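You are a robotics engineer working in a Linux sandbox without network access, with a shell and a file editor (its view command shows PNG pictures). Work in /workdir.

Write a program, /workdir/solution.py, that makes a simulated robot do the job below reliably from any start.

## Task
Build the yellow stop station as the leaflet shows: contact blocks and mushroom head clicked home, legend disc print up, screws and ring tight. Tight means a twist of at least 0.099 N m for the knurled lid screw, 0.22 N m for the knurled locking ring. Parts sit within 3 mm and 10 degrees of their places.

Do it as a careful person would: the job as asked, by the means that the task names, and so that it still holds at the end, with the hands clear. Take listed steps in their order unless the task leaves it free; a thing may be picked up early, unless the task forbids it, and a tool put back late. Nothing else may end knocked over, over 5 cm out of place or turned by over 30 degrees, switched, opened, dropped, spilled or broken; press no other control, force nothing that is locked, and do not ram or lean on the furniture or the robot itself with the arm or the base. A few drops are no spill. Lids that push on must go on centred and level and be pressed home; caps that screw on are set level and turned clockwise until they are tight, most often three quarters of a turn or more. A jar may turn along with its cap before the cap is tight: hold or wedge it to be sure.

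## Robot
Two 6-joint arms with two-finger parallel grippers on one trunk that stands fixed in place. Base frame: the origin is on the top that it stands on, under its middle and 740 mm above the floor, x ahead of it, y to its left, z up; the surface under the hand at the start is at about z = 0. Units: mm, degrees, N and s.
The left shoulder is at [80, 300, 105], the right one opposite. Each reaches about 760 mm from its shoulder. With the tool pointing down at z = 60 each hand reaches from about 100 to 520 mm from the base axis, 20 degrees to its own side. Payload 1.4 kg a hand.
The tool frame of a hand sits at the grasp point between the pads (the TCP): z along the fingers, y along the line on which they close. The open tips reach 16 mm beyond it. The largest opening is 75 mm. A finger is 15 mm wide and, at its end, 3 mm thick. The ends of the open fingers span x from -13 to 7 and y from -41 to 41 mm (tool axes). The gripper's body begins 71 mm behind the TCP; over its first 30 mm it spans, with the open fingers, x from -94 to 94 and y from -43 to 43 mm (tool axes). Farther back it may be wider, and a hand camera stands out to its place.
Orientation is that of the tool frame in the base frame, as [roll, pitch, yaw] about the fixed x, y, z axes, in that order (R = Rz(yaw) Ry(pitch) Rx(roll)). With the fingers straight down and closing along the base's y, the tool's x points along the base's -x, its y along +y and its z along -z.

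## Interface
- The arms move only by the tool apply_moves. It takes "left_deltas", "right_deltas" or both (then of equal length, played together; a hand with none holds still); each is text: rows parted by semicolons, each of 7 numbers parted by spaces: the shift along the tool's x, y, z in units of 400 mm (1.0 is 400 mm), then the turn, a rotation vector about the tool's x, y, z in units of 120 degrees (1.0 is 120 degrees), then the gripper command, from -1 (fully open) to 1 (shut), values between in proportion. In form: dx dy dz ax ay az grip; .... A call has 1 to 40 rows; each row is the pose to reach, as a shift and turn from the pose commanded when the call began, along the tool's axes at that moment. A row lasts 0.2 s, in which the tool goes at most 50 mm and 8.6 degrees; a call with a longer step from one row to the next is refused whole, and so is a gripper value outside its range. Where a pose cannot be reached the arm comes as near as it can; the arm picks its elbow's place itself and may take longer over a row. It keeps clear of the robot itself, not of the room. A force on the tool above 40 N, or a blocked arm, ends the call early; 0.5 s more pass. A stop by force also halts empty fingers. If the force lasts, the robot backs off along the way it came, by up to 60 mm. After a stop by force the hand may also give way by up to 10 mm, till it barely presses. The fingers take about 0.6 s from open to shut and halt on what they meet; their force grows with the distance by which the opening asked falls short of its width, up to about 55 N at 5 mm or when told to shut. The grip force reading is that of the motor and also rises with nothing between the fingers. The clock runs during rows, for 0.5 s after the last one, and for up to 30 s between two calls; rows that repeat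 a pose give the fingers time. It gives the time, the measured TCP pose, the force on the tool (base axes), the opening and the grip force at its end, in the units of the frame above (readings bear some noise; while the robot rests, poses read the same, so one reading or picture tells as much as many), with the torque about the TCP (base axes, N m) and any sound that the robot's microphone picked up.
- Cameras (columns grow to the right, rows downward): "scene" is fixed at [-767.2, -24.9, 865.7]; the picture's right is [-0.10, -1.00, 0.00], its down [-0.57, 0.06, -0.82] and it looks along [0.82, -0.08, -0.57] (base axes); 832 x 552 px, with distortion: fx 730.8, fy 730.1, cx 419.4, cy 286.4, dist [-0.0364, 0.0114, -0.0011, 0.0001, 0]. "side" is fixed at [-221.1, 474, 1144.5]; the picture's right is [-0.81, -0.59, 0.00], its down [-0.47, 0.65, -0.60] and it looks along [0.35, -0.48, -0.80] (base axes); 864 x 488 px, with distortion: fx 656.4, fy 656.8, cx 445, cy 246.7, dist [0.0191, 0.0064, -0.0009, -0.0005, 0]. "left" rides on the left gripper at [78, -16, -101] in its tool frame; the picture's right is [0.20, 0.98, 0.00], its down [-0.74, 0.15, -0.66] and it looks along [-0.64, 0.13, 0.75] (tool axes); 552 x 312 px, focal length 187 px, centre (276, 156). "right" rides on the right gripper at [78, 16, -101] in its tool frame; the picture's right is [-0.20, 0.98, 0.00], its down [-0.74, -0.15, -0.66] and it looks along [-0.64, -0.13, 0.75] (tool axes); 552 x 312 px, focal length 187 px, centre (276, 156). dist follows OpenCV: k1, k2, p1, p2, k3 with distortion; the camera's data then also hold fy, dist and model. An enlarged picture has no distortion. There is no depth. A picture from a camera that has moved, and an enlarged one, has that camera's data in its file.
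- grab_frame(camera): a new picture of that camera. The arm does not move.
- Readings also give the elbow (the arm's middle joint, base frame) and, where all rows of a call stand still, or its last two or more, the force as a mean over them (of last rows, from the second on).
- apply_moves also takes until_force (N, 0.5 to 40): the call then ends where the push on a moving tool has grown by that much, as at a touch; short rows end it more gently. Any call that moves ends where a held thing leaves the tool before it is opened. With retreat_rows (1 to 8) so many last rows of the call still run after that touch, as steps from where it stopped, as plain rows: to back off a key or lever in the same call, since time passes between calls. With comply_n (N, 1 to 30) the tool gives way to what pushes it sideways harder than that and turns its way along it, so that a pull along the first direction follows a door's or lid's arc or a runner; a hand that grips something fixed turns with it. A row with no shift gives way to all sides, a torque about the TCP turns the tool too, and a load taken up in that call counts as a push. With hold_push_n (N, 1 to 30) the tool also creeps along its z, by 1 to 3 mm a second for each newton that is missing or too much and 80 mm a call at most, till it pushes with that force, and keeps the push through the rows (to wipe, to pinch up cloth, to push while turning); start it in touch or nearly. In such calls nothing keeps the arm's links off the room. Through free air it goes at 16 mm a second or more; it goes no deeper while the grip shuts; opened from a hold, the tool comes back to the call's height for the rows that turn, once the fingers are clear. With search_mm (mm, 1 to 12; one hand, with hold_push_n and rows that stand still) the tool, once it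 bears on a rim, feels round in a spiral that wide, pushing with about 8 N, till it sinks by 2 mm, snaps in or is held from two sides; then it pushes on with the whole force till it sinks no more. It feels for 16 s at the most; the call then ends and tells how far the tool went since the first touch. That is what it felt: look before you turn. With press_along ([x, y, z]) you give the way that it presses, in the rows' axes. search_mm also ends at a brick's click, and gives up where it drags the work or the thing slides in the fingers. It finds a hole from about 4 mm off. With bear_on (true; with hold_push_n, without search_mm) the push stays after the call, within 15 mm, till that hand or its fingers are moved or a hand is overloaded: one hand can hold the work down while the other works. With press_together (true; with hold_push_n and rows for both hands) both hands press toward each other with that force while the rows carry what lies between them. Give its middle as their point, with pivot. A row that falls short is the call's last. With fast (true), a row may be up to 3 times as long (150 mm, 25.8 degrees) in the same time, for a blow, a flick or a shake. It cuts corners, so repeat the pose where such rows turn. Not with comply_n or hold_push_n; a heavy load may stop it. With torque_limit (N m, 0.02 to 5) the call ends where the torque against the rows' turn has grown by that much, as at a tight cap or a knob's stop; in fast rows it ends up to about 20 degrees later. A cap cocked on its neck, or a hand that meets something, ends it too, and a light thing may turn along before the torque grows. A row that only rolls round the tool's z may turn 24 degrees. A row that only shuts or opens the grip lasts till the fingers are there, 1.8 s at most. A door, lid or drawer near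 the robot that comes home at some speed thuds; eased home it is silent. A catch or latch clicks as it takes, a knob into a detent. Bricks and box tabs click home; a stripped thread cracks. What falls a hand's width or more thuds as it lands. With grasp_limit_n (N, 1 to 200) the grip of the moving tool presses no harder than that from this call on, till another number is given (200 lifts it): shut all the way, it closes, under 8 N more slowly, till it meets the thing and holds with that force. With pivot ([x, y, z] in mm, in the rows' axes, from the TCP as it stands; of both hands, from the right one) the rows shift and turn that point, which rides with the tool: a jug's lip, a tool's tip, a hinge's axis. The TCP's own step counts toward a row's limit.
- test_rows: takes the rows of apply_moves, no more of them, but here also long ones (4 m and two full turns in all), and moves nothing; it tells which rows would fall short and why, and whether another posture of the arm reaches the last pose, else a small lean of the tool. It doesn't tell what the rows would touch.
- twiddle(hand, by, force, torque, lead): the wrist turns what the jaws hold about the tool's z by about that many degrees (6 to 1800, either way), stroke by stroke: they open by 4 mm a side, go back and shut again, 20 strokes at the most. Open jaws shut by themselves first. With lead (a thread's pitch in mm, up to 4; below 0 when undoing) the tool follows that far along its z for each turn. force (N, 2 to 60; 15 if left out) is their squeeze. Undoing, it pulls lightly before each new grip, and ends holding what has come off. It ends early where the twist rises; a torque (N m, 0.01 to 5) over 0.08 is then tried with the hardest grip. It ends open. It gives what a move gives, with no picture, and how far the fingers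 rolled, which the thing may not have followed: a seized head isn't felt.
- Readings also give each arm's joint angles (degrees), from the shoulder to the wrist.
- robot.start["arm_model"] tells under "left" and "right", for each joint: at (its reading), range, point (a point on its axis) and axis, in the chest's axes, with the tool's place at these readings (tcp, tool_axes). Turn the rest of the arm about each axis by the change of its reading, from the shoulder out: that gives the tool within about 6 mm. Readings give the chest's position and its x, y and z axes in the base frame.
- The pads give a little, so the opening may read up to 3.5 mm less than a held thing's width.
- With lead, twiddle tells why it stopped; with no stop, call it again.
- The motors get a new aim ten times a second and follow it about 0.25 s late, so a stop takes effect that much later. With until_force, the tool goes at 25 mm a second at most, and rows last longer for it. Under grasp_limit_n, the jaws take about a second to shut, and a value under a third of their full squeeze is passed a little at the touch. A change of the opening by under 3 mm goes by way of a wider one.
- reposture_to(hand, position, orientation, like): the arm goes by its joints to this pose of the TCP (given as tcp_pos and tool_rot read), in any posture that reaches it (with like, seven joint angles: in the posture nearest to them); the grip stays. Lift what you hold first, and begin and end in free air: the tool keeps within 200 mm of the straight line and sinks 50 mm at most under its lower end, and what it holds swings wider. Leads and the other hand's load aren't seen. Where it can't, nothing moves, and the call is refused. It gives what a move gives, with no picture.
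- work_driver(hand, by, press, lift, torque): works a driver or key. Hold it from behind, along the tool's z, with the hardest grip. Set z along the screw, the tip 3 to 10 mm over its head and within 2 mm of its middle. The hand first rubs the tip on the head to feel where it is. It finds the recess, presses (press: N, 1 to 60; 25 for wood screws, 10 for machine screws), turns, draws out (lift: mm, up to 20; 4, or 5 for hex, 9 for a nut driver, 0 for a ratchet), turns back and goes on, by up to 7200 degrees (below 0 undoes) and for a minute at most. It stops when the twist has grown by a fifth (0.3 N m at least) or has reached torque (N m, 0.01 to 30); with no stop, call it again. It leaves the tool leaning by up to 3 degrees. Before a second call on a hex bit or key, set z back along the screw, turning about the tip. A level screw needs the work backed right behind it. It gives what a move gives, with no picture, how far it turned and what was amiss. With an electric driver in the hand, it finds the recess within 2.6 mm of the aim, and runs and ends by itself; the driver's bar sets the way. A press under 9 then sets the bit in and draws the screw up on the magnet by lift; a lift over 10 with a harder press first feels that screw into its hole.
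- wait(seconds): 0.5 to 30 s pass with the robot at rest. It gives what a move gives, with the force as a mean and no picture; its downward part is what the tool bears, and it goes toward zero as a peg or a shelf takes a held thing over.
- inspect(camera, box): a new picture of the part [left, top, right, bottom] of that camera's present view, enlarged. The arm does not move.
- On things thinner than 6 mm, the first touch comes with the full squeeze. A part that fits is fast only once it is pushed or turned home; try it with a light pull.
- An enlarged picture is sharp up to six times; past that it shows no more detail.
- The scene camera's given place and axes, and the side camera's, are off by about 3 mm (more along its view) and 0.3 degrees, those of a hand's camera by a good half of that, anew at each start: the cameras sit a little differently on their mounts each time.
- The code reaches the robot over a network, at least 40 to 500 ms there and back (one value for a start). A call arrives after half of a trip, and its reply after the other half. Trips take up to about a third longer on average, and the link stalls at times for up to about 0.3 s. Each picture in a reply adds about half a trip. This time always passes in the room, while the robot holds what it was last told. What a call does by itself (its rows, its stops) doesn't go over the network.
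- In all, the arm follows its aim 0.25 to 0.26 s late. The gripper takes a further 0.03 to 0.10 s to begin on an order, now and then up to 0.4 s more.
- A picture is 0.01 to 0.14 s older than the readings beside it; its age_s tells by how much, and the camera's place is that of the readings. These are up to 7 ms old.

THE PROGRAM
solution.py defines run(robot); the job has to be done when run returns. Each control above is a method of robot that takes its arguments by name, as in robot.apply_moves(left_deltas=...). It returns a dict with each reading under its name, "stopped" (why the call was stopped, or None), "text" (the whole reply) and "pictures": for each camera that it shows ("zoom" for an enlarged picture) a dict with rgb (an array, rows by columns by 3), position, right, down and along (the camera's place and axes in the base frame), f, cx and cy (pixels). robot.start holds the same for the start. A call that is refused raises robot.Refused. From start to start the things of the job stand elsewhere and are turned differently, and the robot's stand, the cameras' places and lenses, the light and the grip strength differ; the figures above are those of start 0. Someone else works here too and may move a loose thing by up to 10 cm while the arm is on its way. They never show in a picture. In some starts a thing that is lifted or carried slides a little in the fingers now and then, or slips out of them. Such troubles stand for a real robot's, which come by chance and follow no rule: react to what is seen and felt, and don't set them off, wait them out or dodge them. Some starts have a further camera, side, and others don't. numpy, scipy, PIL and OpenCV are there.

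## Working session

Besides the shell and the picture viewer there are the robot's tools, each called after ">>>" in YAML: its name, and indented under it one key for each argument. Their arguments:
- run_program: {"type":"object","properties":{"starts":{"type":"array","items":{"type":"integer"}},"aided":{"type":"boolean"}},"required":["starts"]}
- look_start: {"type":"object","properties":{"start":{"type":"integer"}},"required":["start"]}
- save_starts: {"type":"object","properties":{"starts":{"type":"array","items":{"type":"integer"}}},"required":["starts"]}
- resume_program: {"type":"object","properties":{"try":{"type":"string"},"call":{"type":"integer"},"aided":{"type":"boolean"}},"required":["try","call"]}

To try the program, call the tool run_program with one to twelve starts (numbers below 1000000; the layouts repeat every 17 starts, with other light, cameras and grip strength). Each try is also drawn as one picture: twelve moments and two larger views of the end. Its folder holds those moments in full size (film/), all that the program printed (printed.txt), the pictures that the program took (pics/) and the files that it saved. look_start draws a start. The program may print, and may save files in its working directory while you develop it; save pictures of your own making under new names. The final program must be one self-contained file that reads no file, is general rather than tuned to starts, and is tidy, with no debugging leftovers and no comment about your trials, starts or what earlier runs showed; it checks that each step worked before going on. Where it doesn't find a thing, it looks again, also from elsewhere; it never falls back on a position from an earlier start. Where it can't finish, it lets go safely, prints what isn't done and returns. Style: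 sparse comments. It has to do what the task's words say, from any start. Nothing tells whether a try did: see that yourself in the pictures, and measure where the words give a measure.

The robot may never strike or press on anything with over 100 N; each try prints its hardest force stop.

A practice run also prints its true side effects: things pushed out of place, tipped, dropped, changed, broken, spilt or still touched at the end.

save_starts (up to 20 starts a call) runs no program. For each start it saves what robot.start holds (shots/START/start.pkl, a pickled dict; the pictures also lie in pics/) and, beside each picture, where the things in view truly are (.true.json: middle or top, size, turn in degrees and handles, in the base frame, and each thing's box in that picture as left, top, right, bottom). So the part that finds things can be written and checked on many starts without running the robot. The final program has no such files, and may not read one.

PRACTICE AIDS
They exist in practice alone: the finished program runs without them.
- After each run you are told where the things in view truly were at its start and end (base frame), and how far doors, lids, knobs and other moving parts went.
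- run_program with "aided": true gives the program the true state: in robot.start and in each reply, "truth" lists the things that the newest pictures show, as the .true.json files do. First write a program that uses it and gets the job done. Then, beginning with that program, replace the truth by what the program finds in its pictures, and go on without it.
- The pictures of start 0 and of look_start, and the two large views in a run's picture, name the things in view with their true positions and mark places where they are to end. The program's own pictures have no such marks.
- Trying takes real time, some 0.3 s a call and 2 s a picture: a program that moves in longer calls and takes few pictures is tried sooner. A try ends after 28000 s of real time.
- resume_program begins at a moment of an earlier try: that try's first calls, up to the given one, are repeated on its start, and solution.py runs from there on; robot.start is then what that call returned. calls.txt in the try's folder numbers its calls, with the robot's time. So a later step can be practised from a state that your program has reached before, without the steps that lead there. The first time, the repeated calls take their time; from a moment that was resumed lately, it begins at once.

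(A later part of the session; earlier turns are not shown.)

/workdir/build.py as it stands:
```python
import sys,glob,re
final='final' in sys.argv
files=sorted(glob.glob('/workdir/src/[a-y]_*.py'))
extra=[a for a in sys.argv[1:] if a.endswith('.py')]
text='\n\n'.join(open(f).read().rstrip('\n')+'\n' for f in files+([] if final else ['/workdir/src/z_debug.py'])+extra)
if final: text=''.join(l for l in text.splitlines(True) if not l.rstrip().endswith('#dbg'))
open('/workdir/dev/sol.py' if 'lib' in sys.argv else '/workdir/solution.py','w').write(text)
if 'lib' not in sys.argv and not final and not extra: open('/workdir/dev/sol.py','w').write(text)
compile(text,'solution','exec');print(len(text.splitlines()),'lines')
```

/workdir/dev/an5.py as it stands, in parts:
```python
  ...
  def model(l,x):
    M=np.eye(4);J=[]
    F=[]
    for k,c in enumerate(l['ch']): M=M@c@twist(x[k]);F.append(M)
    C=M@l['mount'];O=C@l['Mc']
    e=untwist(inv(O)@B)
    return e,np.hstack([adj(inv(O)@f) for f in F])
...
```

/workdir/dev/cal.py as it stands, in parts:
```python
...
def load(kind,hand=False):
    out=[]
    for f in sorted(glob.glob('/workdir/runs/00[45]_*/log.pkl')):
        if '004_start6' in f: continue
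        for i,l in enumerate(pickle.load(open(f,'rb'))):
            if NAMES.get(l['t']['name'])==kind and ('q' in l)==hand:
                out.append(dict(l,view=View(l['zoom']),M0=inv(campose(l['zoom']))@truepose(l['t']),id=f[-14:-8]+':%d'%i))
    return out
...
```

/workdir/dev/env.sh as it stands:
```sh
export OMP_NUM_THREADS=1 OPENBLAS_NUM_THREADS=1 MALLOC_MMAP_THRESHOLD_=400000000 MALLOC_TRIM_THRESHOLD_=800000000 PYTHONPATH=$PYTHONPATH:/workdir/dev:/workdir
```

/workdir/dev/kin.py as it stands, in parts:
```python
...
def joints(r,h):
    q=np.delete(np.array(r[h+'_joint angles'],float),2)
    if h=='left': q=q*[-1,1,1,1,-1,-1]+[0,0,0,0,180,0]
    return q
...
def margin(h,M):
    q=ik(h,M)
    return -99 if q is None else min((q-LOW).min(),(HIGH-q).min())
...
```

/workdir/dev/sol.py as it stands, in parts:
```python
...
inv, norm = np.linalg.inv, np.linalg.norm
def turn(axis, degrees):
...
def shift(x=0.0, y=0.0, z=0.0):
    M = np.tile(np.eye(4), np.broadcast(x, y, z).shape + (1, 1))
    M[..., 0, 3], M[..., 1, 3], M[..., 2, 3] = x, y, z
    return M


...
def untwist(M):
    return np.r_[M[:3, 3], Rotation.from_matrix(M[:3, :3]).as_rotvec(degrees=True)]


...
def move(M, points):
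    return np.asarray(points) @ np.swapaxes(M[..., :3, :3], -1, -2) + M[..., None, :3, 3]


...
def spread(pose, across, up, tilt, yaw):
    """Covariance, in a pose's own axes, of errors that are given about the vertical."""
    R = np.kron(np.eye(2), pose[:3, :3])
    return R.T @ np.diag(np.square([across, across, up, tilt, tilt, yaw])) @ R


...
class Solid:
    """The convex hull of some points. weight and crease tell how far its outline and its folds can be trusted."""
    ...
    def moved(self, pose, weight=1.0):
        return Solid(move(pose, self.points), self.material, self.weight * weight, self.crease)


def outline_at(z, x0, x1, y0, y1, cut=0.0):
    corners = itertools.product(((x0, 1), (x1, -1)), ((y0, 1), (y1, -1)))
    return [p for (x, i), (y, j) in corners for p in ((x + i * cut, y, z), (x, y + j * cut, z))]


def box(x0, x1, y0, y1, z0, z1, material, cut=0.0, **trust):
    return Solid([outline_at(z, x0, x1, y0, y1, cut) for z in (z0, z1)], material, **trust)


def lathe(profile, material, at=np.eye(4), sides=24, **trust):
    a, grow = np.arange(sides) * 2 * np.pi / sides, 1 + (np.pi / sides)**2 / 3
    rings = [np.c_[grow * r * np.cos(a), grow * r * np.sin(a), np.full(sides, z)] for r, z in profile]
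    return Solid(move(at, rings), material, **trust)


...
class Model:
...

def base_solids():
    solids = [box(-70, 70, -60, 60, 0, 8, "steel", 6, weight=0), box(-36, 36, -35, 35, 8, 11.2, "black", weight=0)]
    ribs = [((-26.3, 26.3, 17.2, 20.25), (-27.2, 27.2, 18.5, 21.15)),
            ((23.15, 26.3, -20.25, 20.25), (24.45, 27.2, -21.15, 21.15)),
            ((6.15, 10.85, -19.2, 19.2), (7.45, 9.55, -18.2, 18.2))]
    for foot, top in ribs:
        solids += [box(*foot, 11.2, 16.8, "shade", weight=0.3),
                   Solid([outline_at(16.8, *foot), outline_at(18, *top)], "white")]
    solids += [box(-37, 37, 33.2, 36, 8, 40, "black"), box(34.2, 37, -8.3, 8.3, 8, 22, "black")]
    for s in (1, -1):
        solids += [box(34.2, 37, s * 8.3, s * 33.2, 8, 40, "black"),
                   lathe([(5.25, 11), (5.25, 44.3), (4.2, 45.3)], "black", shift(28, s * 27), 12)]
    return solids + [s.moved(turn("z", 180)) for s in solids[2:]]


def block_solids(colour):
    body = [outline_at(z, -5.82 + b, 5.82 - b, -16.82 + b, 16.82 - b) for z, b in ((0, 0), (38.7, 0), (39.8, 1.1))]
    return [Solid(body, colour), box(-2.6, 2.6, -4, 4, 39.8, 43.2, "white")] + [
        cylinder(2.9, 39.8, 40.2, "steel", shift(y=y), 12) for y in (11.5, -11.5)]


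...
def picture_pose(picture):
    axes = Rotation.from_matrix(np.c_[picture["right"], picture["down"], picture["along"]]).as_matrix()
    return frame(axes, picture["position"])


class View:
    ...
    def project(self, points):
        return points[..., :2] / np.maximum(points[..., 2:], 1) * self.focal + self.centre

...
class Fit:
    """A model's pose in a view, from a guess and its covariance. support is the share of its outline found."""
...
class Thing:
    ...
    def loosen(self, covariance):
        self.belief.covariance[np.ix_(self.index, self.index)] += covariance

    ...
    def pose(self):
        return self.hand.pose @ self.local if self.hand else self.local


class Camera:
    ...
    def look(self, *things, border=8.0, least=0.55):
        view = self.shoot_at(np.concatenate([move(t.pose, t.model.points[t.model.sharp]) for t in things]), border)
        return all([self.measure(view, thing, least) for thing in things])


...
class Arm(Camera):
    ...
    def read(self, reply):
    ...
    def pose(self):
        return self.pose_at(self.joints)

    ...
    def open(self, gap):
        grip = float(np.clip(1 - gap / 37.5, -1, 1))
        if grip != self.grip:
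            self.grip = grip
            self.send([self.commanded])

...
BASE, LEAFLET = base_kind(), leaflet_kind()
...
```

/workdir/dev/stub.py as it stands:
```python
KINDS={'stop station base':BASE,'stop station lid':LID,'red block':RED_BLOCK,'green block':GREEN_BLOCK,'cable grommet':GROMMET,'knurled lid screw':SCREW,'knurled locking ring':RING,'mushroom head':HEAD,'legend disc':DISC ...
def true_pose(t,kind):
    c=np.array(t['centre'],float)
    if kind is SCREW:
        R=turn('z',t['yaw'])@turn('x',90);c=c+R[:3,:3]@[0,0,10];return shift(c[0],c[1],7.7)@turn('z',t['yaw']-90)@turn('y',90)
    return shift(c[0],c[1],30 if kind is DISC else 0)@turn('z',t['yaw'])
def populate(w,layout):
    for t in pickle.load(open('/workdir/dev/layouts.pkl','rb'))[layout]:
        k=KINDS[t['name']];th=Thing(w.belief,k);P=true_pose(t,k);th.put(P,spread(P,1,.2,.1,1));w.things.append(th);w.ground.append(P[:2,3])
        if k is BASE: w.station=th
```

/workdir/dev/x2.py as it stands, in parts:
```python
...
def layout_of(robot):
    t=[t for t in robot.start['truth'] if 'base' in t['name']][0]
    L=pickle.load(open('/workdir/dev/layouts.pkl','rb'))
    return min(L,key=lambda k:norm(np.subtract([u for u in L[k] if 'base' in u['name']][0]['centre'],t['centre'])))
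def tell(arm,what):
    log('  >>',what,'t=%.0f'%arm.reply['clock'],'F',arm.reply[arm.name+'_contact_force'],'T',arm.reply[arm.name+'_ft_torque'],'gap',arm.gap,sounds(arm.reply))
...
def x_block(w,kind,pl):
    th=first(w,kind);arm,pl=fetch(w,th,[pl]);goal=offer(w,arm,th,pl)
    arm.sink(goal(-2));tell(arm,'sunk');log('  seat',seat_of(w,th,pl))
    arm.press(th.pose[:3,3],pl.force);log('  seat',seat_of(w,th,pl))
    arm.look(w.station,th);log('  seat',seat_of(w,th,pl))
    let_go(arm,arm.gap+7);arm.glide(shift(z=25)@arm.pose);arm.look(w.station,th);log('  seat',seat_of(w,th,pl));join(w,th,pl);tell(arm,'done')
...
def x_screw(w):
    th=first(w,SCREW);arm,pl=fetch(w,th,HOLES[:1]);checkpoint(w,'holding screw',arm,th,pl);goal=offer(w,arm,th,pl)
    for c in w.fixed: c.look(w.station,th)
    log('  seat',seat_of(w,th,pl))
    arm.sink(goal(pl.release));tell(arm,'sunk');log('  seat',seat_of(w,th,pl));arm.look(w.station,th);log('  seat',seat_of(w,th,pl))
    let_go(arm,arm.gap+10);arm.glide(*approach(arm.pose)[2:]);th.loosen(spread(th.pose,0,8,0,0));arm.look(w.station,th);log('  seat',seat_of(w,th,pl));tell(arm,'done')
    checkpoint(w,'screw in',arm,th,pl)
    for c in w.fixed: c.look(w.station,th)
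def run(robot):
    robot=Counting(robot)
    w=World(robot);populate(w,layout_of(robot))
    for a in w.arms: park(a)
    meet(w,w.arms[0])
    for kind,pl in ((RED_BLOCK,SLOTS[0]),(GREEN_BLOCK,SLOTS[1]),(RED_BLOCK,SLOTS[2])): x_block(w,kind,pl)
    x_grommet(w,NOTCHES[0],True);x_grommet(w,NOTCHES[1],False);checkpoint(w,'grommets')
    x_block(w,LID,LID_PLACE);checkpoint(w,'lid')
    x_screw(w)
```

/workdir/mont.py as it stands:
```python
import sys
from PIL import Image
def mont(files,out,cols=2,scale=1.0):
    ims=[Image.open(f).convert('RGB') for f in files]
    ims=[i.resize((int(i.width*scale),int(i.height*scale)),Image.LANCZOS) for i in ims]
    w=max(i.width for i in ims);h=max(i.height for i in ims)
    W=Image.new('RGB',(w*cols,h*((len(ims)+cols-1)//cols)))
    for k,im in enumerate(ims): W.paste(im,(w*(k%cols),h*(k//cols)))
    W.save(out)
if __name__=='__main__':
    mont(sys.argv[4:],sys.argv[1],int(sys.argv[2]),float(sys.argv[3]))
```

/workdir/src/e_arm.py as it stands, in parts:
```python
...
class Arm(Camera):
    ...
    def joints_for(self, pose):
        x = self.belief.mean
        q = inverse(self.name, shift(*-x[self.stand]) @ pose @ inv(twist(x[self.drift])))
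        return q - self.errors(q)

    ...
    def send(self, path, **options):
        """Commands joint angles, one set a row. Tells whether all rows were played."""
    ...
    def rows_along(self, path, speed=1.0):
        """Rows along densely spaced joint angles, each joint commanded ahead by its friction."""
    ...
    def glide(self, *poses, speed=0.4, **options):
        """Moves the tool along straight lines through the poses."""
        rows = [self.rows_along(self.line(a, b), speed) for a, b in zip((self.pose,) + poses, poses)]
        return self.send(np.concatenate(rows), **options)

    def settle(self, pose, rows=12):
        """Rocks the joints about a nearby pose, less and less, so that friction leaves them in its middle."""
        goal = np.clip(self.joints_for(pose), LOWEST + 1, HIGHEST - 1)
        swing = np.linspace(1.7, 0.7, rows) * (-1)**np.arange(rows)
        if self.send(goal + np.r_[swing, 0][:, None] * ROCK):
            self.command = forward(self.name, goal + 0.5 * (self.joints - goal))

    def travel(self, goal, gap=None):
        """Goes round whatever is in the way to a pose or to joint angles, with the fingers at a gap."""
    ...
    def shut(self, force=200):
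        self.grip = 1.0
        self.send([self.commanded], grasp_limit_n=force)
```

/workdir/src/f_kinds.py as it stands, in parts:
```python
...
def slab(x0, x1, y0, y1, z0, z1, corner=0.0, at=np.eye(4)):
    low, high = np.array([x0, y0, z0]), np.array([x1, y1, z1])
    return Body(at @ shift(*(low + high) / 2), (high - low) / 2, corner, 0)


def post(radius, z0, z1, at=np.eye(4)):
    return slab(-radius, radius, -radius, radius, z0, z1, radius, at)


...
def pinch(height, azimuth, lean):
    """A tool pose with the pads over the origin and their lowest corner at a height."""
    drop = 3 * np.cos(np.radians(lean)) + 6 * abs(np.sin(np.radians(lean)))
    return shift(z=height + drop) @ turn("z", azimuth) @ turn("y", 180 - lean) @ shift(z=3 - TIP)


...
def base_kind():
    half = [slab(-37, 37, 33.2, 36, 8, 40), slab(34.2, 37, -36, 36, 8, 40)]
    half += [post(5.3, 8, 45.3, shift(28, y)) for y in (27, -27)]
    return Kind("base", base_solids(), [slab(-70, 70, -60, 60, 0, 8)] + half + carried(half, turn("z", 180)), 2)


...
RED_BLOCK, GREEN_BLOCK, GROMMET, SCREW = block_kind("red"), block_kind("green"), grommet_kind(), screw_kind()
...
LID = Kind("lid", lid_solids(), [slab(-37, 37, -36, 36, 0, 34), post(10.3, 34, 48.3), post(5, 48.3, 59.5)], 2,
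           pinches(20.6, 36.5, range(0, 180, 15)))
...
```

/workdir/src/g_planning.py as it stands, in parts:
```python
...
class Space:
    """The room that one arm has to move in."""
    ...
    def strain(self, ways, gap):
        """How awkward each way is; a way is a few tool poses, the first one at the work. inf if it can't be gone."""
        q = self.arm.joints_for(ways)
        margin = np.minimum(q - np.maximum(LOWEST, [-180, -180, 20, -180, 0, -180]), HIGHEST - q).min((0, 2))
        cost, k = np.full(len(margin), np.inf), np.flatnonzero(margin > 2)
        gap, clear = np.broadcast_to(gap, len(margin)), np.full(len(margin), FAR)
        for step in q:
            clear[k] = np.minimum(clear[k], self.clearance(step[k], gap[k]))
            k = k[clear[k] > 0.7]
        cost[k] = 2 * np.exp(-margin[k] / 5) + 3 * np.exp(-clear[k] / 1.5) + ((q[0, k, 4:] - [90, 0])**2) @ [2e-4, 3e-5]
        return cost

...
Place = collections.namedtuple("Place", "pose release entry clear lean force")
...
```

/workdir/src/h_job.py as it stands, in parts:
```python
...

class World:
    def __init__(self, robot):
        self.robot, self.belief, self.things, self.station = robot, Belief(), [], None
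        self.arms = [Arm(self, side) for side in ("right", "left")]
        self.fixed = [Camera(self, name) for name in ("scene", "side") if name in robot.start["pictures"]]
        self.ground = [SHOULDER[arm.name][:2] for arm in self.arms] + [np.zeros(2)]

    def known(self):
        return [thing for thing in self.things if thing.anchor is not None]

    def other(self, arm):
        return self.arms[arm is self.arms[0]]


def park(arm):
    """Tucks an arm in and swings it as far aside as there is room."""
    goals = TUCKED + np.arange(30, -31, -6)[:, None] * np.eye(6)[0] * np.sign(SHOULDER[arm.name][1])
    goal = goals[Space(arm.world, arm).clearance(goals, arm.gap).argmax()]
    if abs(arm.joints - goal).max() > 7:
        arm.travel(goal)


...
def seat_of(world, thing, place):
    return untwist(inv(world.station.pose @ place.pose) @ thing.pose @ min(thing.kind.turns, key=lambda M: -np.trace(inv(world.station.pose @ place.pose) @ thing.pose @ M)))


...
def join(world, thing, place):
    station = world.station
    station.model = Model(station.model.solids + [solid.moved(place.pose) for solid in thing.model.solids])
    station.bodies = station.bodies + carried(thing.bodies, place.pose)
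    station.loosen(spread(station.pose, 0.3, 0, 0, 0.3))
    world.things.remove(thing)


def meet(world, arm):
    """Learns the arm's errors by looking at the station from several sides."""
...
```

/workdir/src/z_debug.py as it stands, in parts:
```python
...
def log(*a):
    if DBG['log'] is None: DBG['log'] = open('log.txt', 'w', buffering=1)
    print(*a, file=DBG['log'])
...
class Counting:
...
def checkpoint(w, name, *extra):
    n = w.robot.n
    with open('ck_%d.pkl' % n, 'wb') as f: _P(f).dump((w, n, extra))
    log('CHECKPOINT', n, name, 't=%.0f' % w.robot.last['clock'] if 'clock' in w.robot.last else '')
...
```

```bash
cd /workdir; . dev/env.sh; cd runs/013_start3; tail -32 log.txt | cut -c1-170; python3 ../../mont.py /tmp/a.png 3 1.0 fits/110.jpg fits/112.jpg fits/113.jpg fits/127.jpg fits/128.jpg fits/129.jpg
```

```text
  fit112 right base ok s=0.80 z=0.3 len=229 [-0.05  0.12  0.03 -0.01  0.03  0.01]
  fit113 right lid ok s=0.94 z=0.2 len=415 [ 0.09  0.    0.08 -0.21 -0.03 -0.05]
  seat [-0.33  0.73  1.22  1.16  1.02  0.26]
  >> done t=340 F [-2.7, -1.1, -2.9] T [0.03, -0.07, 0.02] gap 27.6 []
CHECKPOINT 204 lid 
  plan screw left total 15.7 [201.4  -61.72   7.7 ] lean 22 w 15.4 0.0 None tilt 0.00
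  fit114 left screw ok s=0.93 z=0.9 len=103 [ 1.58  2.61 -2.38 -2.43  1.36  0.18]
  fit115 left screw ok s=0.87 z=2.1 len=90 [-2.03 -0.95  0.3  -0.02  1.18  0.74]
  fit116 left screw ok s=0.88 z=0.6 len=95 [ 0.18  0.23 -0.1  -0.   -0.05  0.49]
  at grasp [ 0.26  0.19  0.16 -0.07  0.22 -0.01]
  shut 14.4 15.4 50.8
  fit117 left screw(held) ok s=0.89 z=1.0 len=63 [ 1.24  0.56  3.14  0.44 -0.98  0.23]
  fit118 left screw(held) ok s=0.85 z=0.6 len=75 [ 0.34  0.06  0.46  0.12 -0.27  0.19]
  fit119 left screw ok s=0.93 z=1.4 len=103 [-0.39 -3.28 -1.17 -0.22 -0.37  0.09]
  plan screw left total 17.9 [137.72   1.4    7.7 ] lean 12 w 15.4 0.0 None tilt -0.00
  fit120 left screw ok s=0.93 z=0.8 len=115 [-0.03 -0.89 -0.25  0.06 -0.08 -0.04]
  fit121 left screw ok s=0.88 z=1.7 len=106 [-1.33  0.15 -0.29 -0.03  0.43 -0.32]
  at grasp [-1.28  0.41 -1.85 -0.03 -0.44 -0.17]
  at grasp [ 1.97 -0.48 -0.54 -0.05  0.45  0.12]
  shut 14.7 15.4 51.0
  fit122 left screw(held) ok s=0.86 z=1.5 len=88 [ 0.01  0.02  1.13  0.91 -0.94  0.05]
  fit123 left screw(held) ok s=0.85 z=0.2 len=87 [ 0.1   0.03  0.09  0.01 -0.12 -0.03]
  fit124 left screw ok s=0.93 z=0.9 len=116 [-0.3  -0.16 -2.29  0.07 -0.16  0.09]
  plan screw left total 10.9 direct lean -35 w 15.4 0.0 None tilt -0.00
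  fit125 left screw ok s=0.92 z=0.7 len=125 [ 0.21  0.66  0.52 -0.14 -0.08 -0.06]
  fit126 left screw ok s=0.85 z=1.7 len=128 [-1.92 -0.08 -0.06  0.07  0.26  0.19]
  at grasp [-0.28  0.11 -0.57 -0.07 -0.17 -0.05]
  shut 14.6 15.4 50.9
  fit127 left screw(held) ok s=0.85 z=1.0 len=114 [-0.7  -0.01 -0.01 -0.33  1.44 -0.05]
CHECKPOINT 252 holding screw 
  fit128 left base BAD s=0.51 z=2.3 len=474 [-3.18  0.55  1.74  0.04  1.51  0.53]
  fit129 left screw(held) ok s=0.86 z=0.4 len=106 [ 0.16  0.03  0.03  0.02  0.   -0.06]
```

View /tmp/a.png

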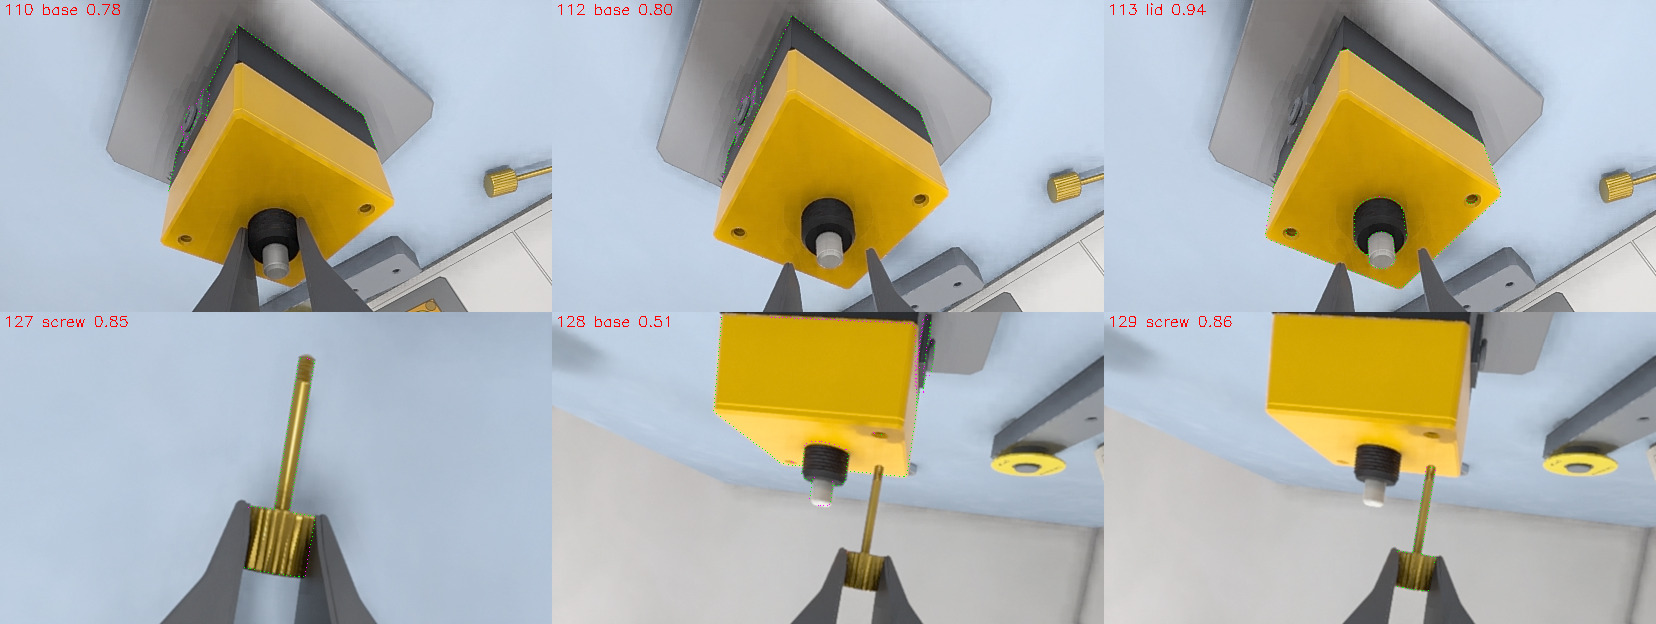

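```bash
cd /workdir; . dev/env.sh; cat dev/cal2.py; cat dev/cal3.py; ls runs/013_start3/pics | head -8; cat runs/013_start3/pics/$(ls runs/013_start3/pics | grep json | tail -1)
```

```text
from cal import *
def bundle(build,p,D,fixed=(),sig=(2,1.5,1,1,0.8,0.8),sp=2.0):
    """D: dicts with view,M0,P,M[,group]; build(p,d)->Model"""
    p=dict(p);keys=[k for k in p if k not in fixed];K=len(keys);p0=dict(p)
    groups=sorted({d.setdefault('group',id(d)) for d in D},key=str)
    for sigma in sig:
        cache={}
        def get(p,d):
            key=(tuple(p.values()),d.get('var'))
            if key not in cache: cache[key]=build(p,d)
            return cache[key]
        for d in D:
            d['out']=Outline(d['view'],get(p,d),d['M'],d.get('others',()),spacing=d.get('spacing',4));d['out'].candidates(d['view'],d['M'],int(2.5*sigma+2));d['E']=get(p,d).E[d['out'].edge]
        for it in range(3):
            H=np.zeros((K+6*len(groups),)*2);g=np.zeros(len(H));H[:K,:K]=np.eye(K)/sp**2;g[:K]=[(p0[k]-p[k])/sp**2 for k in keys];done=set()
            for d in D:
                m=get(p,d);dV=[(get(dict(p,**{k:p[k]+.01}),d).V-m.V)/.01 for k in keys];i=groups.index(d['group'])
                o=d['out'];E=d['E'];at=lambda V:V[E[:,0]]*(1-o.t)+V[E[:,1]]*o.t;o.P=at(m.V)
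                w,res,J=o.pull(d['view'],d['M'],sigma);w=w/(4*sigma**2)
                J=np.c_[np.array([(J[:,:3]*at(x)).sum(1) for x in dV]).T,J];ix=np.r_[:K,K+6*i:K+6*i+6]
                H[np.ix_(ix,ix)]+=J.T@(J*w[:,None]);g[ix]+=J.T@(w*res)
                if i not in done: H[np.ix_(ix[K:],ix[K:])]+=d['P'];g[ix[K:]]+=d['P']@untwist(inv(d['M'])@d['M0']);done.add(i)
            x=np.linalg.solve(H,g)
            for j,k in enumerate(keys): p[k]+=x[j]
            for d in D: i=groups.index(d['group']);d['M']=d['M']@twist(x[K+6*i:K+6*i+6])
    sd=np.sqrt(np.diag(np.linalg.inv(H)))
    print(' '.join('%s=%.2f(%.2f)'%(k,p[k],sd[j]) for j,k in enumerate(keys)))
    for d in D: d['s']=float(d['out'].support(d['view'],d['M'])@d['out'].weight/d['out'].weight.sum())
    print('support',np.percentile([d['s'] for d in D],[0,10,50,90]))
    return p
def finger(p,d):
    g=d['var']/2;S=[];q=lambda *k:[p[x] for x in k]
    def sec(i,s):
        z,xf,xo,t,xb,yb,yf=q(*[k+str(i) for k in('z','xf','xo','t','xb','yb','yf')])
        return [(xf,s*(g+yf),z),(xo,s*(g+t),z),(xb,s*(g+yb+(1.5,3,6)[i]),z),(xb,s*(g+yb),z)]
    for s in(1,-1):
        S+=[Solid([sec(0,s),sec(1,s)],'finger'),Solid([sec(1,s),sec(2,s)],'finger')]
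    return Model(S)
if __name__=='__main__':
    p=dict(z0=15.5,xf0=6.,xo0=5.5,t0=1.3,xb0=-7.,yb0=0.,yf0=0.,z1=-10.,xf1=6.,xo1=5.5,t1=7.5,xb1=-25.,yb1=0.,yf1=0.,z2=-55.,xf2=6.,xo2=5.5,t2=30.,xb2=-75.,yb2=1.,yf2=1.5)
    D=[]
    for s,delta in((4,(3.05,.6,-5.3)),(12,(-4.4,-3.2,1.6))):
        for g in pickle.load(open(f'runs/007_start{s}/grip.pkl','rb')):
            if 'gap' in g and g['gap']>5:
                M=inv(campose(g['zoom']))@g['M']@T(p=-np.array(delta))
                D.append(dict(view=View(g['zoom']),M0=M,M=M,P=np.diag(1/np.array([1,1,1,.2,.2,.2])**2),group=s,var=g['gap'],nom=inv(campose(g['zoom']))@g['M']))
    p.update(z0=12,t0=2.5,xb0=-6,yb1=.3,yb2=4,yf2=3.8,t2=21,xf0=5.8,xo0=5.5,t1=7,z1=-11,xb1=-25,yf1=.3)
    fixed=('z2','xf1','xf2','yf0','yb0')
    p=bundle(finger,p,D,fixed,sig=(6,5,4,3,2,1.5,1,1),sp=2)
    n=len(D);R=np.array([-.64,0,.75]);C=1.7**2*np.eye(3)+4**2*np.outer(R,R);P=np.eye(6)/.2**2;P[:3,:3]=np.linalg.inv(C)
    for d in D: d['M0']=d['nom'];d['P']=P
    for s in range(17):
        st=pickle.load(open(f'shots/{s}/start.pkl','rb'))
        for h in('left','right'):
            c=st['pictures'][h];M0=inv(campose(c))@pose(st,h);v=View(c);d=dict(view=v,M0=M0,nom=M0,P=P,var=75.0,group=(s,h))
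            d['M'],d['s'],_,_=refine(v,finger(p,d),M0,M0,P,sigmas=(5,4,3,2,1,1))
            if d['s']>0.6: D.append(d)
    print(len(D)-n)
    p=bundle(finger,p,D,('z2','yf0','yb0','xf1','xf2'),sig=(1.5,1,1,0.8),sp=2)
    X=np.array([untwist(inv(d['nom'])@d['M']) for d in D]);print(X[0],X[4],X[n:].mean(0),X[n:].std(0),(X[n:,:3]@R).std(),abs(X[n:,:3]@R).max())
    tile([overlay(d['view'],d['out'],d['M'],1) for d in D[:n:2]+D[n:n+2]],'/tmp/a.png',3)
    pickle.dump(p,open('/tmp/finger.pkl','wb'))
from cal2 import *
def base2(p,d=None):
    globals().update({'_'+k:v for k,v in p.items()});S=[]
    S.append(prism(rect(-70,70,-60,60,6),0,8,'steel',weight=0.0))
    S.append(box(-_bx+1,_bx-1,-_by+1,_by-1,8,_floor,'black',weight=0))
    def bar(x0,x1,y0,y1,cx,cy):
        S.append(box(x0,x1,y0,y1,_floor,_fz,'shade',weight=0.3))
        S.append(Solid([[(x,y,_fz) for x,y in rect(x0,x1,y0,y1)],[(x,y,_ft) for x,y in rect(x0+cx[0],x1-cx[1],y0+cy[0],y1-cy[1])]],'white'))
    for s in (1,-1):
        S.append(box(-_bx,_bx,s*(_by-_wall),s*_by,8,_top,'black'))
        S.append(box(s*(_bx-_wall),s*_bx,-_nw,_nw,8,_nz,'black'))
        bar(-_fx,_fx,s*_sy,s*_fy,(_co,_co),(s*_ci,s*_co))
        bar(s*(17+_sx),s*_fx,-_fy,_fy,(s*_ci,s*_co),(_co,_co))
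        bar(s*_sx,s*(17-_sx),-_fy+1,_fy-1,(s*_ci,s*_ci),(1,1))
        for t in (1,-1):
            S.append(box(s*(_bx-_wall),s*_bx,t*_nw,t*(_by-_wall),8,_top,'black'))
            S.append(lathe([(_pr,_floor),(_pr,_pz-_pc),(_pr-_pc,_pz)],'black',(s*_px,t*_py),12))
    return Model(S)
if __name__=='__main__':
    p=dict(bx=37,by=36,top=40.,floor=11,wall=2.5,nw=8.05,nz=22.2,fx=27.3,fy=21.1,fz=16.5,ft=18.,ci=1.3,co=0.3,sx=6.4,sy=17.3,pr=5.3,pz=46.,pc=1.2,px=28,py=27)
    D=[];fp=pickle.load(open('/tmp/finger.pkl','rb'))
    for run in ('007_start4','007_start9','007_start12'):
        L=pickle.load(open(f'runs/{run}/log.pkl','rb'));F=pickle.load(open(f'runs/{run}/fit.pkl','rb'))
        for l,f in list(zip(L,F))[::3]:
            if f['s']>0.8: D.append(dict(view=View(l['zoom']),M=f['Mc'],M0=f['Mc'],P=prec(f['Mc'],5,5,3),others=[(finger(fp,dict(var=75)),inv(l['M']).dot(campose(l['zoom'])).__class__(0) if 0 else inv(campose(l['zoom']))@l['M'])]))
    for d in load('base'):
        v=d['view'];P=prec(d['M0'],5,4,.4);M,s,_,_=refine(v,base2(p),search(v,base2(p),d['M0']),d['M0'],P)
        if s>.6: D.append(dict(view=v,M=M,M0=d['M0'],P=P))
    print(len(D))
    p=bundle(base2,p,D,('bx',),sig=(1.5,1,1,.8,.8),sp=1)
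    tile([crop(d['view'],overlay(d['view'],d['out'],d['M'],2,.5),d['M']@T(p=(0,0,12)),560,2) for d in D[:30:6]+D[-1:]],'/tmp/a.png',3)
    pickle.dump(p,open('/tmp/base.pkl','wb'))
000_left.json
000_left.png
000_right.json
000_right.png
000_scene.json
000_scene.png
000_side.json
000_side.png
{"position": [290.8, -67.1, 127.0], "right": [0.7401, 0.6547, -0.1536], "down": [0.0445, 0.1801, 0.9826], "along": [0.6711, -0.734, 0.1042], "f": 349.4, "cx": 311.4, "cy": 290.9, "age_s": 0.028}
```

```bash
cd /workdir; . dev/env.sh; cat dev/cal.py | head -45; python3 build.py lib
cat > dev/t2.py <<'EOF'
exec(open('/workdir/dev/sol.py').read());exec(open('/workdir/dev/stub.py').read())
import json,glob
def pic(f):
    d=json.load(open(f[:-3]+'json'));d['rgb']=np.array(Image.open(f).convert('RGB'));return d
fs=sorted(glob.glob('runs/012_start4/pics/*zoom.png'))[-2:];ims=[]
B=shift(367,-121)@turn('z',-129)
for f in fs:
    p=pic(f);v=View(p);G=inv(picture_pose(p))@B
    fit=Fit(v,BASE.model,G,spread(B,6,6,.4,2));print(fit.support,untwist(inv(G)@fit.pose))
    im=cv2.resize((255*(v.rgb/255.)**.6).astype(np.uint8),None,fx=2,fy=2,interpolation=cv2.INTER_CUBIC)
    def draw(P,c):
        x=(v.project(move(fit.pose,np.array(P,float)))+.5)*2-.5
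        cv2.polylines(im,[np.round(x*16).astype(np.int32)],True,c,1,cv2.LINE_AA,4)
    rc=lambda x,y,z:[(x,y,z),(-x,y,z),(-x,-y,z),(x,-y,z)]
    draw(rc(70,60,0),(255,0,0));draw(rc(70,60,8),(0,255,0));draw(rc(37,36,8),(0,255,255));draw(rc(37,36,40),(255,255,0))
    ims.append(im)
Image.fromarray(ims[0]).save('/tmp/a.png');Image.fromarray(ims[1]).save('/tmp/b.png')
EOF
python3 dev/t2.py
```

```text
import sys;sys.path.insert(0,'/workdir/dev')
from shapes import *
from mv import *
from vlog import tile
import shapes,glob
def search(view,model,M,R=30,step=2,others=()):
    out=Outline(view,model,M,others,spacing=5);p=view.project(move(M,out.P))
    if len(p)<10: return M
    g=np.arange(-R,R+1,step);S=np.stack(np.meshgrid(g,g),-1).reshape(-1,2).astype(float)
    q=p[:,None]+S[None]
    d=(view.sample(q+1.5*out.n[:,None])-view.sample(q-1.5*out.n[:,None]))/3
    r=np.where(out.free[:,None],np.linalg.norm(d,axis=2),np.maximum((d*out.w[:,None]).sum(2),0))/out.level[:,None]
    b=S[(out.weight@(r*r/(1+r*r))).argmax()]
    return T(p=np.r_[b*M[2,3]/view.f,0])@M
def load(kind,hand=False):
    out=[]
    for f in sorted(glob.glob('/workdir/runs/00[45]_*/log.pkl')):
        if '004_start6' in f: continue
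        for i,l in enumerate(pickle.load(open(f,'rb'))):
            if NAMES.get(l['t']['name'])==kind and ('q' in l)==hand:
                out.append(dict(l,view=View(l['zoom']),M0=inv(campose(l['zoom']))@truepose(l['t']),id=f[-14:-8]+':%d'%i))
    return out
def prec(M,sxy,sz,sr):
    R=M[:3,:3];P=np.zeros((6,6));P[:3,:3]=R.T@np.diag([sxy**-2,sxy**-2,sz**-2])@R;P[3:,3:]=np.eye(3)/sr**2;return P
def crop(v,im,M,n,sc):
    u=(v.project(M[:3,3]+M[:3,:3]@[0,0,12])*sc).astype(int);return np.pad(im,((n,n),(n,n),(0,0)))[u[1]+n//2:u[1]+3*n//2,u[0]+n//2:u[0]+3*n//2]
def calibrate(kind,fixed=(),n=420,sc=1,hand=False,keep=0.45,p=None,show=8,sig=(5,4,3,2,1.5,1,1,0.8),cols=4):
    p=dict(p or P0[kind]);D=load(kind)+(load(kind,True) if hand else [])
    def build(p,d):
        if kind=='block': return block(p,d['col'])
        return getattr(shapes,kind)(p)
    for d in D:
        v=d['view'];d['P']=prec(d['M0'],10,3,3) if 'q' in d else prec(d['M0'],5,4,0.5)
        if kind=='block':
            u=v.project(move(d['M0'],np.array([0,0,20.]))).astype(int);c=v.rgb[max(u[1]-25,0):u[1]+25,max(u[0]-25,0):u[0]+25].mean((0,1));d['col']='red' if c[0]>c[1] else 'green'
        if 'q' in d: d['P']=prec(d['M0'],10,10,3)
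        m=build(p,d);M=d['M0']
        if kind=='screw':
            best=[]
            for a in (0,90,180,270):
                c=np.array([0,0,-10.]);M=d['M0']@T(p=c)@T(rot('y',a))@T(p=-c);M1=search(v,m,M,40);r=refine(v,m,M1,M,d['P']);best.append((r[1],a,M))
            _,a,M=max(best,key=lambda x:x[0]);d['M0']=M;print('screw turn',a,end=';')
        d['M'],d['s'],_,d['out']=refine(v,m,search(v,m,M,50 if 'q' in d else 30),M,d['P'],sigmas=(6,4,3))
        d['s']=d['out'].support(v,d['M'],4)@d['out'].weight/d['out'].weight.sum() if len(d['out'].P)>8 else 0
    print([(d['id'],round(float(d['s']),2)) for d in D]);D=[d for d in D if d['s']>keep]
1211 lines
0.619707993910442 [-5.91  1.36  0.22 -0.15  0.07 -0.04]
0.5369821703343618 [-4.81  1.5   2.54  0.11 -0.11 -0.32]
```

View /tmp/a.png

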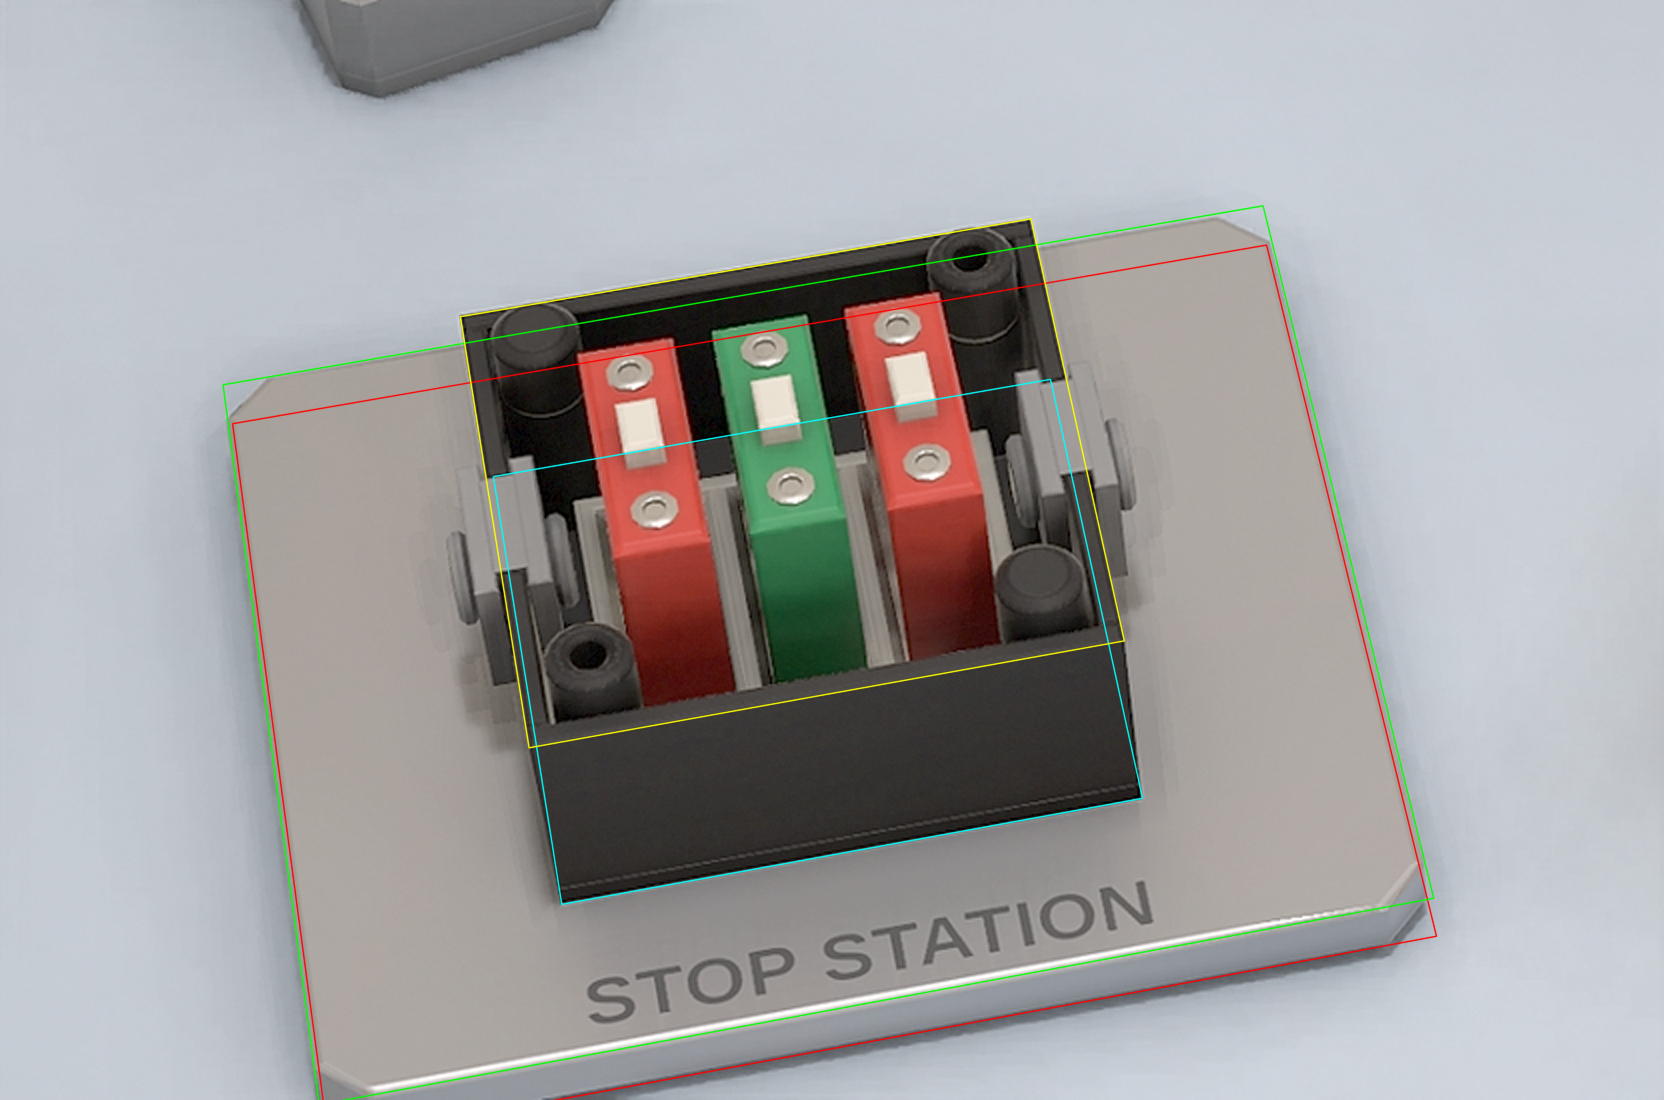

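```bash
cd /workdir; . dev/env.sh
python3 - <<'EOF'
p='src/b_shapes.py';s=open(p).read()
a=s.index('def base_solids');b=s.index('def block_solids')
s=s[:a]+'''def base_solids():
    solids = [box(-70, 70, -60, 60, 0, 10, "steel", 6, weight=0), box(-36, 36, -35, 35, 10, 13.2, "black", weight=0)]
    ribs = [((-26.3, 26.3, 17.2, 20.25), (-27.2, 27.2, 18.5, 21.15)),
            ((23.15, 26.3, -20.25, 20.25), (24.45, 27.2, -21.15, 21.15)),
            ((6.15, 10.85, -19.2, 19.2), (7.45, 9.55, -18.2, 18.2))]
    for foot, top in ribs:
        solids += [box(*foot, 13.2, 18.8, "shade", weight=0.3),
                   Solid([outline_at(18.8, *foot), outline_at(20, *top)], "white")]
    solids += [box(-37, 37, 33.2, 36, 10, 42, "black"), box(34.2, 37, -8.3, 8.3, 10, 24, "black")]
    for s in (1, -1):
        solids += [box(34.2, 37, s * 8.3, s * 33.2, 10, 42, "black"),
                   lathe([(5.25, 13), (5.25, 46.3), (4.2, 47.3)], "black", shift(28, s * 27), 12)]
    return solids + [s.moved(turn("z", 180)) for s in solids[2:]]


'''+s[b:]
open(p,'w').write(s)
p='src/f_kinds.py';s=open(p).read()
s=s.replace("slab(-37, 37, 33.2, 36, 8, 40), slab(34.2, 37, -36, 36, 8, 40)","slab(-37, 37, 33.2, 36, 10, 42), slab(34.2, 37, -36, 36, 10, 42)").replace("post(5.3, 8, 45.3,","post(5.3, 10, 47.5,").replace("slab(-70, 70, -60, 60, 0, 8)","slab(-70, 70, -60, 60, 0, 10)")
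open(p,'w').write(s)
EOF
python3 build.py lib
cat > dev/t2.py <<'EOF'
exec(open('/workdir/dev/sol.py').read());exec(open('/workdir/dev/stub.py').read())
import json,glob
def pic(f):
    d=json.load(open(f[:-3]+'json'));d['rgb']=np.array(Image.open(f).convert('RGB'));return d
fs=sorted(glob.glob('runs/012_start4/pics/*zoom.png'))[-2:];ims=[]
B=shift(367,-121)@turn('z',-129)
parts=[(RED_BLOCK,shift(-17,0,13.2)),(GREEN_BLOCK,shift(0,0,13.2)),(RED_BLOCK,shift(17,0,13.2)),(GROMMET,shift(-35.6,0,22)),(GROMMET,shift(35.6,0,22))]
for f in fs:
    p=pic(f);v=View(p);G=inv(picture_pose(p))@B
    fit=Fit(v,BASE.model,G,spread(B,6,6,.4,2));
    fit=Fit(v,BASE.model,fit.pose,spread(B,1,1,.3,1),[(k.model,fit.pose@M) for k,M in parts]);print(fit.support,untwist(inv(G)@fit.pose))
    for k,M in parts:
        g=Fit(v,k.model,fit.pose@M,spread(M,.1,2,.5,.5),[(BASE.model,fit.pose)]+[(a.model,fit.pose@b) for a,b in parts if b is not M]);print(k.name,'%.2f'%g.support,untwist(inv(fit.pose@M)@g.pose))
EOF
python3 dev/t2.py
```

```text
1211 lines
0.7929308527366193 [-6.17  0.97 -1.38 -0.25  0.22  0.06]
red block 0.78 [ 0.02 -0.01  0.54  0.26 -0.01  0.39]
green block 0.89 [ 0.09 -0.01  0.73  0.39  0.01  0.01]
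red block 0.82 [ 0.03 -0.01  0.85  0.49  0.09  0.39]
grommet 0.87 [ 0.    0.    1.6   0.11 -0.    0.09]
grommet 0.83 [ 0.04 -0.    1.27  0.11  0.21 -0.13]
0.9128497756320331 [-4.59  1.15  1.06  0.11 -0.01 -0.11]
red block 0.93 [0.01 0.   0.85 0.18 0.15 0.01]
green block 0.93 [-0.   -0.    0.67  0.17  0.14 -0.15]
red block 0.90 [ 0.   -0.01  0.94  0.28  0.25 -0.06]
grommet 0.74 [0.   0.   1.55 0.01 0.04 0.05]
grommet 0.98 [ 0.02  0.02  1.08 -0.06  0.11  0.02]
```

```bash
cd /workdir; . dev/env.sh
python3 - <<'EOF'
p='src/h_job.py';s=open(p).read()
a=s.index('SLOTS =');b=s.index('class World')
s=s[:a]+'''SLOTS = [Place(shift(x, 0, 13.9), 0, 6.1, 50, 12, 14) for x in (-17, 0, 17)]
NOTCHES = [Place(shift(x, 0, 23.4), 11.5, 18.6, 37, 12, 10) for x in (-35.6, 35.6)]
LID_PLACE = Place(shift(z=43), 0, 5, 22, 12, 15)
HOLES = [Place(shift(s * 28, s * 27, 77), 14, 33.6, 42, 20, 0) for s in (1, -1)]
DISC_PLACE = Place(shift(z=77), 5.5, 14.3, 33, 12, 0)
RING_PLACE = Place(shift(z=79), 2, 12.3, 31, 5, 0)
HEAD_PLACE = Place(shift(z=91), 0, 11.5, 19, 12, 20)


'''+s[b:]
s=s.replace('''    station = world.station
    station.model = Model(station.model.solids + [solid.moved(place.pose) for solid in thing.model.solids])
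''','''    station, solids = world.station, world.station.model.solids
    if thing.kind is LID:
        solids = [solids[0], box(-37, 37, -36, 36, 10, 43, "black", weight=0)]
        station.loosen(spread(station.pose, 0.5, 1, 0.5, 0.5))
    station.model = Model(solids + [solid.moved(place.pose) for solid in thing.model.solids])
''')
s+='''

def sweep(world, arm, axis, height, gap):
    """The widest clockwise turn that a hand can make about an upright axis, as azimuths."""
    azimuths = np.arange(180, -180, -3.0)
    tools = np.array([axis @ pinch(height, azimuth, 0) for azimuth in azimuths])
    free = Space(world, arm).strain(np.stack([tools, shift(z=8) @ tools]), gap) < 4
    order = np.roll(np.arange(len(free)), -free.argmin())
    runs = [list(run) for ok, run in itertools.groupby(order, free.__getitem__) if ok]
    return np.unwrap(azimuths[max(runs, key=len)], period=360) if runs else []
'''
open(p,'w').write(s)
p='src/g_planning.py';s=open(p).read()
s=s.replace("cost[k] = 2 * np.exp(-margin[k] / 5)","cost[k] = 4 * np.exp(-margin[k] / 5)")
open(p,'w').write(s)
p='dev/x2.py';s=open(p).read()
a=s.index('def run(')
s=s[:a]+'''def x_turn(w,arm,th,pl,grip_at,width,force,limit,n):
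    h=lambda:seat_of(w,th,pl)[2]
    axis=lambda:w.station.pose@pl.pose
    az=sweep(w,arm,axis(),grip_at+h(),width+8);log('sweep',az[0],az[-1])
    tool=lambda a,up=0:axis()@pinch(grip_at+up,a,0)
    if not arm.load:
        park(w.other(arm));arm.travel(tool(az[0],h()+15)@turn('y',-0),width+9);arm.look(w.station,th);arm.glide(tool(az[0],h()))
    for k in range(n):
        up=h();arm.settle(tool(az[0],up),6);arm.shut(force);tell(arm,'shut')
        path=arm.joints_for(np.array([tool(a,up-2) for a in az]));ok=arm.send(arm.rows_along(path,1.2),torque_limit=limit)
        tell(arm,'stroke');log('   lag',arm.commanded-arm.joints,'roll',arm.joints[5],path[-1,5],[ (t['centre'],t['yaw']) for t in arm.reply.get('truth',[]) if th.kind.name[-4:] in t['name'] and t['centre'][2]>50])
        arm.open(width+9);j=abs(path[:,5]-arm.joints[5]).argmin();back=arm.joints_for(np.array([tool(a,up) for a in az[:max(j,1)+1][::-1]]));arm.send(arm.rows_along(back,1.3))
        th.loosen(spread(th.pose,.3,2,.3,0));arm.look(w.station,th);log('  seat',seat_of(w,th,pl))
        if not ok: checkpoint(w,'stopped',arm,th,pl)
        if not ok and h()<0.7: break
def run(robot):
    robot=Counting(robot)
    w=World(robot);populate(w,layout_of(robot))
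    for a in w.arms: park(a)
    meet(w,w.arms[0])
    x_block(w,LID,LID_PLACE);checkpoint(w,'lid')
    arm,th,pl=x_screw(w)
    x_turn(w,w.arms[0],th,pl,4,15.4,20,0.15,8)
    for c in w.fixed: c.look(w.station,th)
'''
s=s.replace("    for c in w.fixed: c.look(w.station,th)\ndef x_turn","    for c in w.fixed: c.look(w.station,th)\n    return arm,th,pl\ndef x_turn")
open(p,'w').write(s)
EOF
python3 build.py dev/x2.py
```

```text
1280 lines
```

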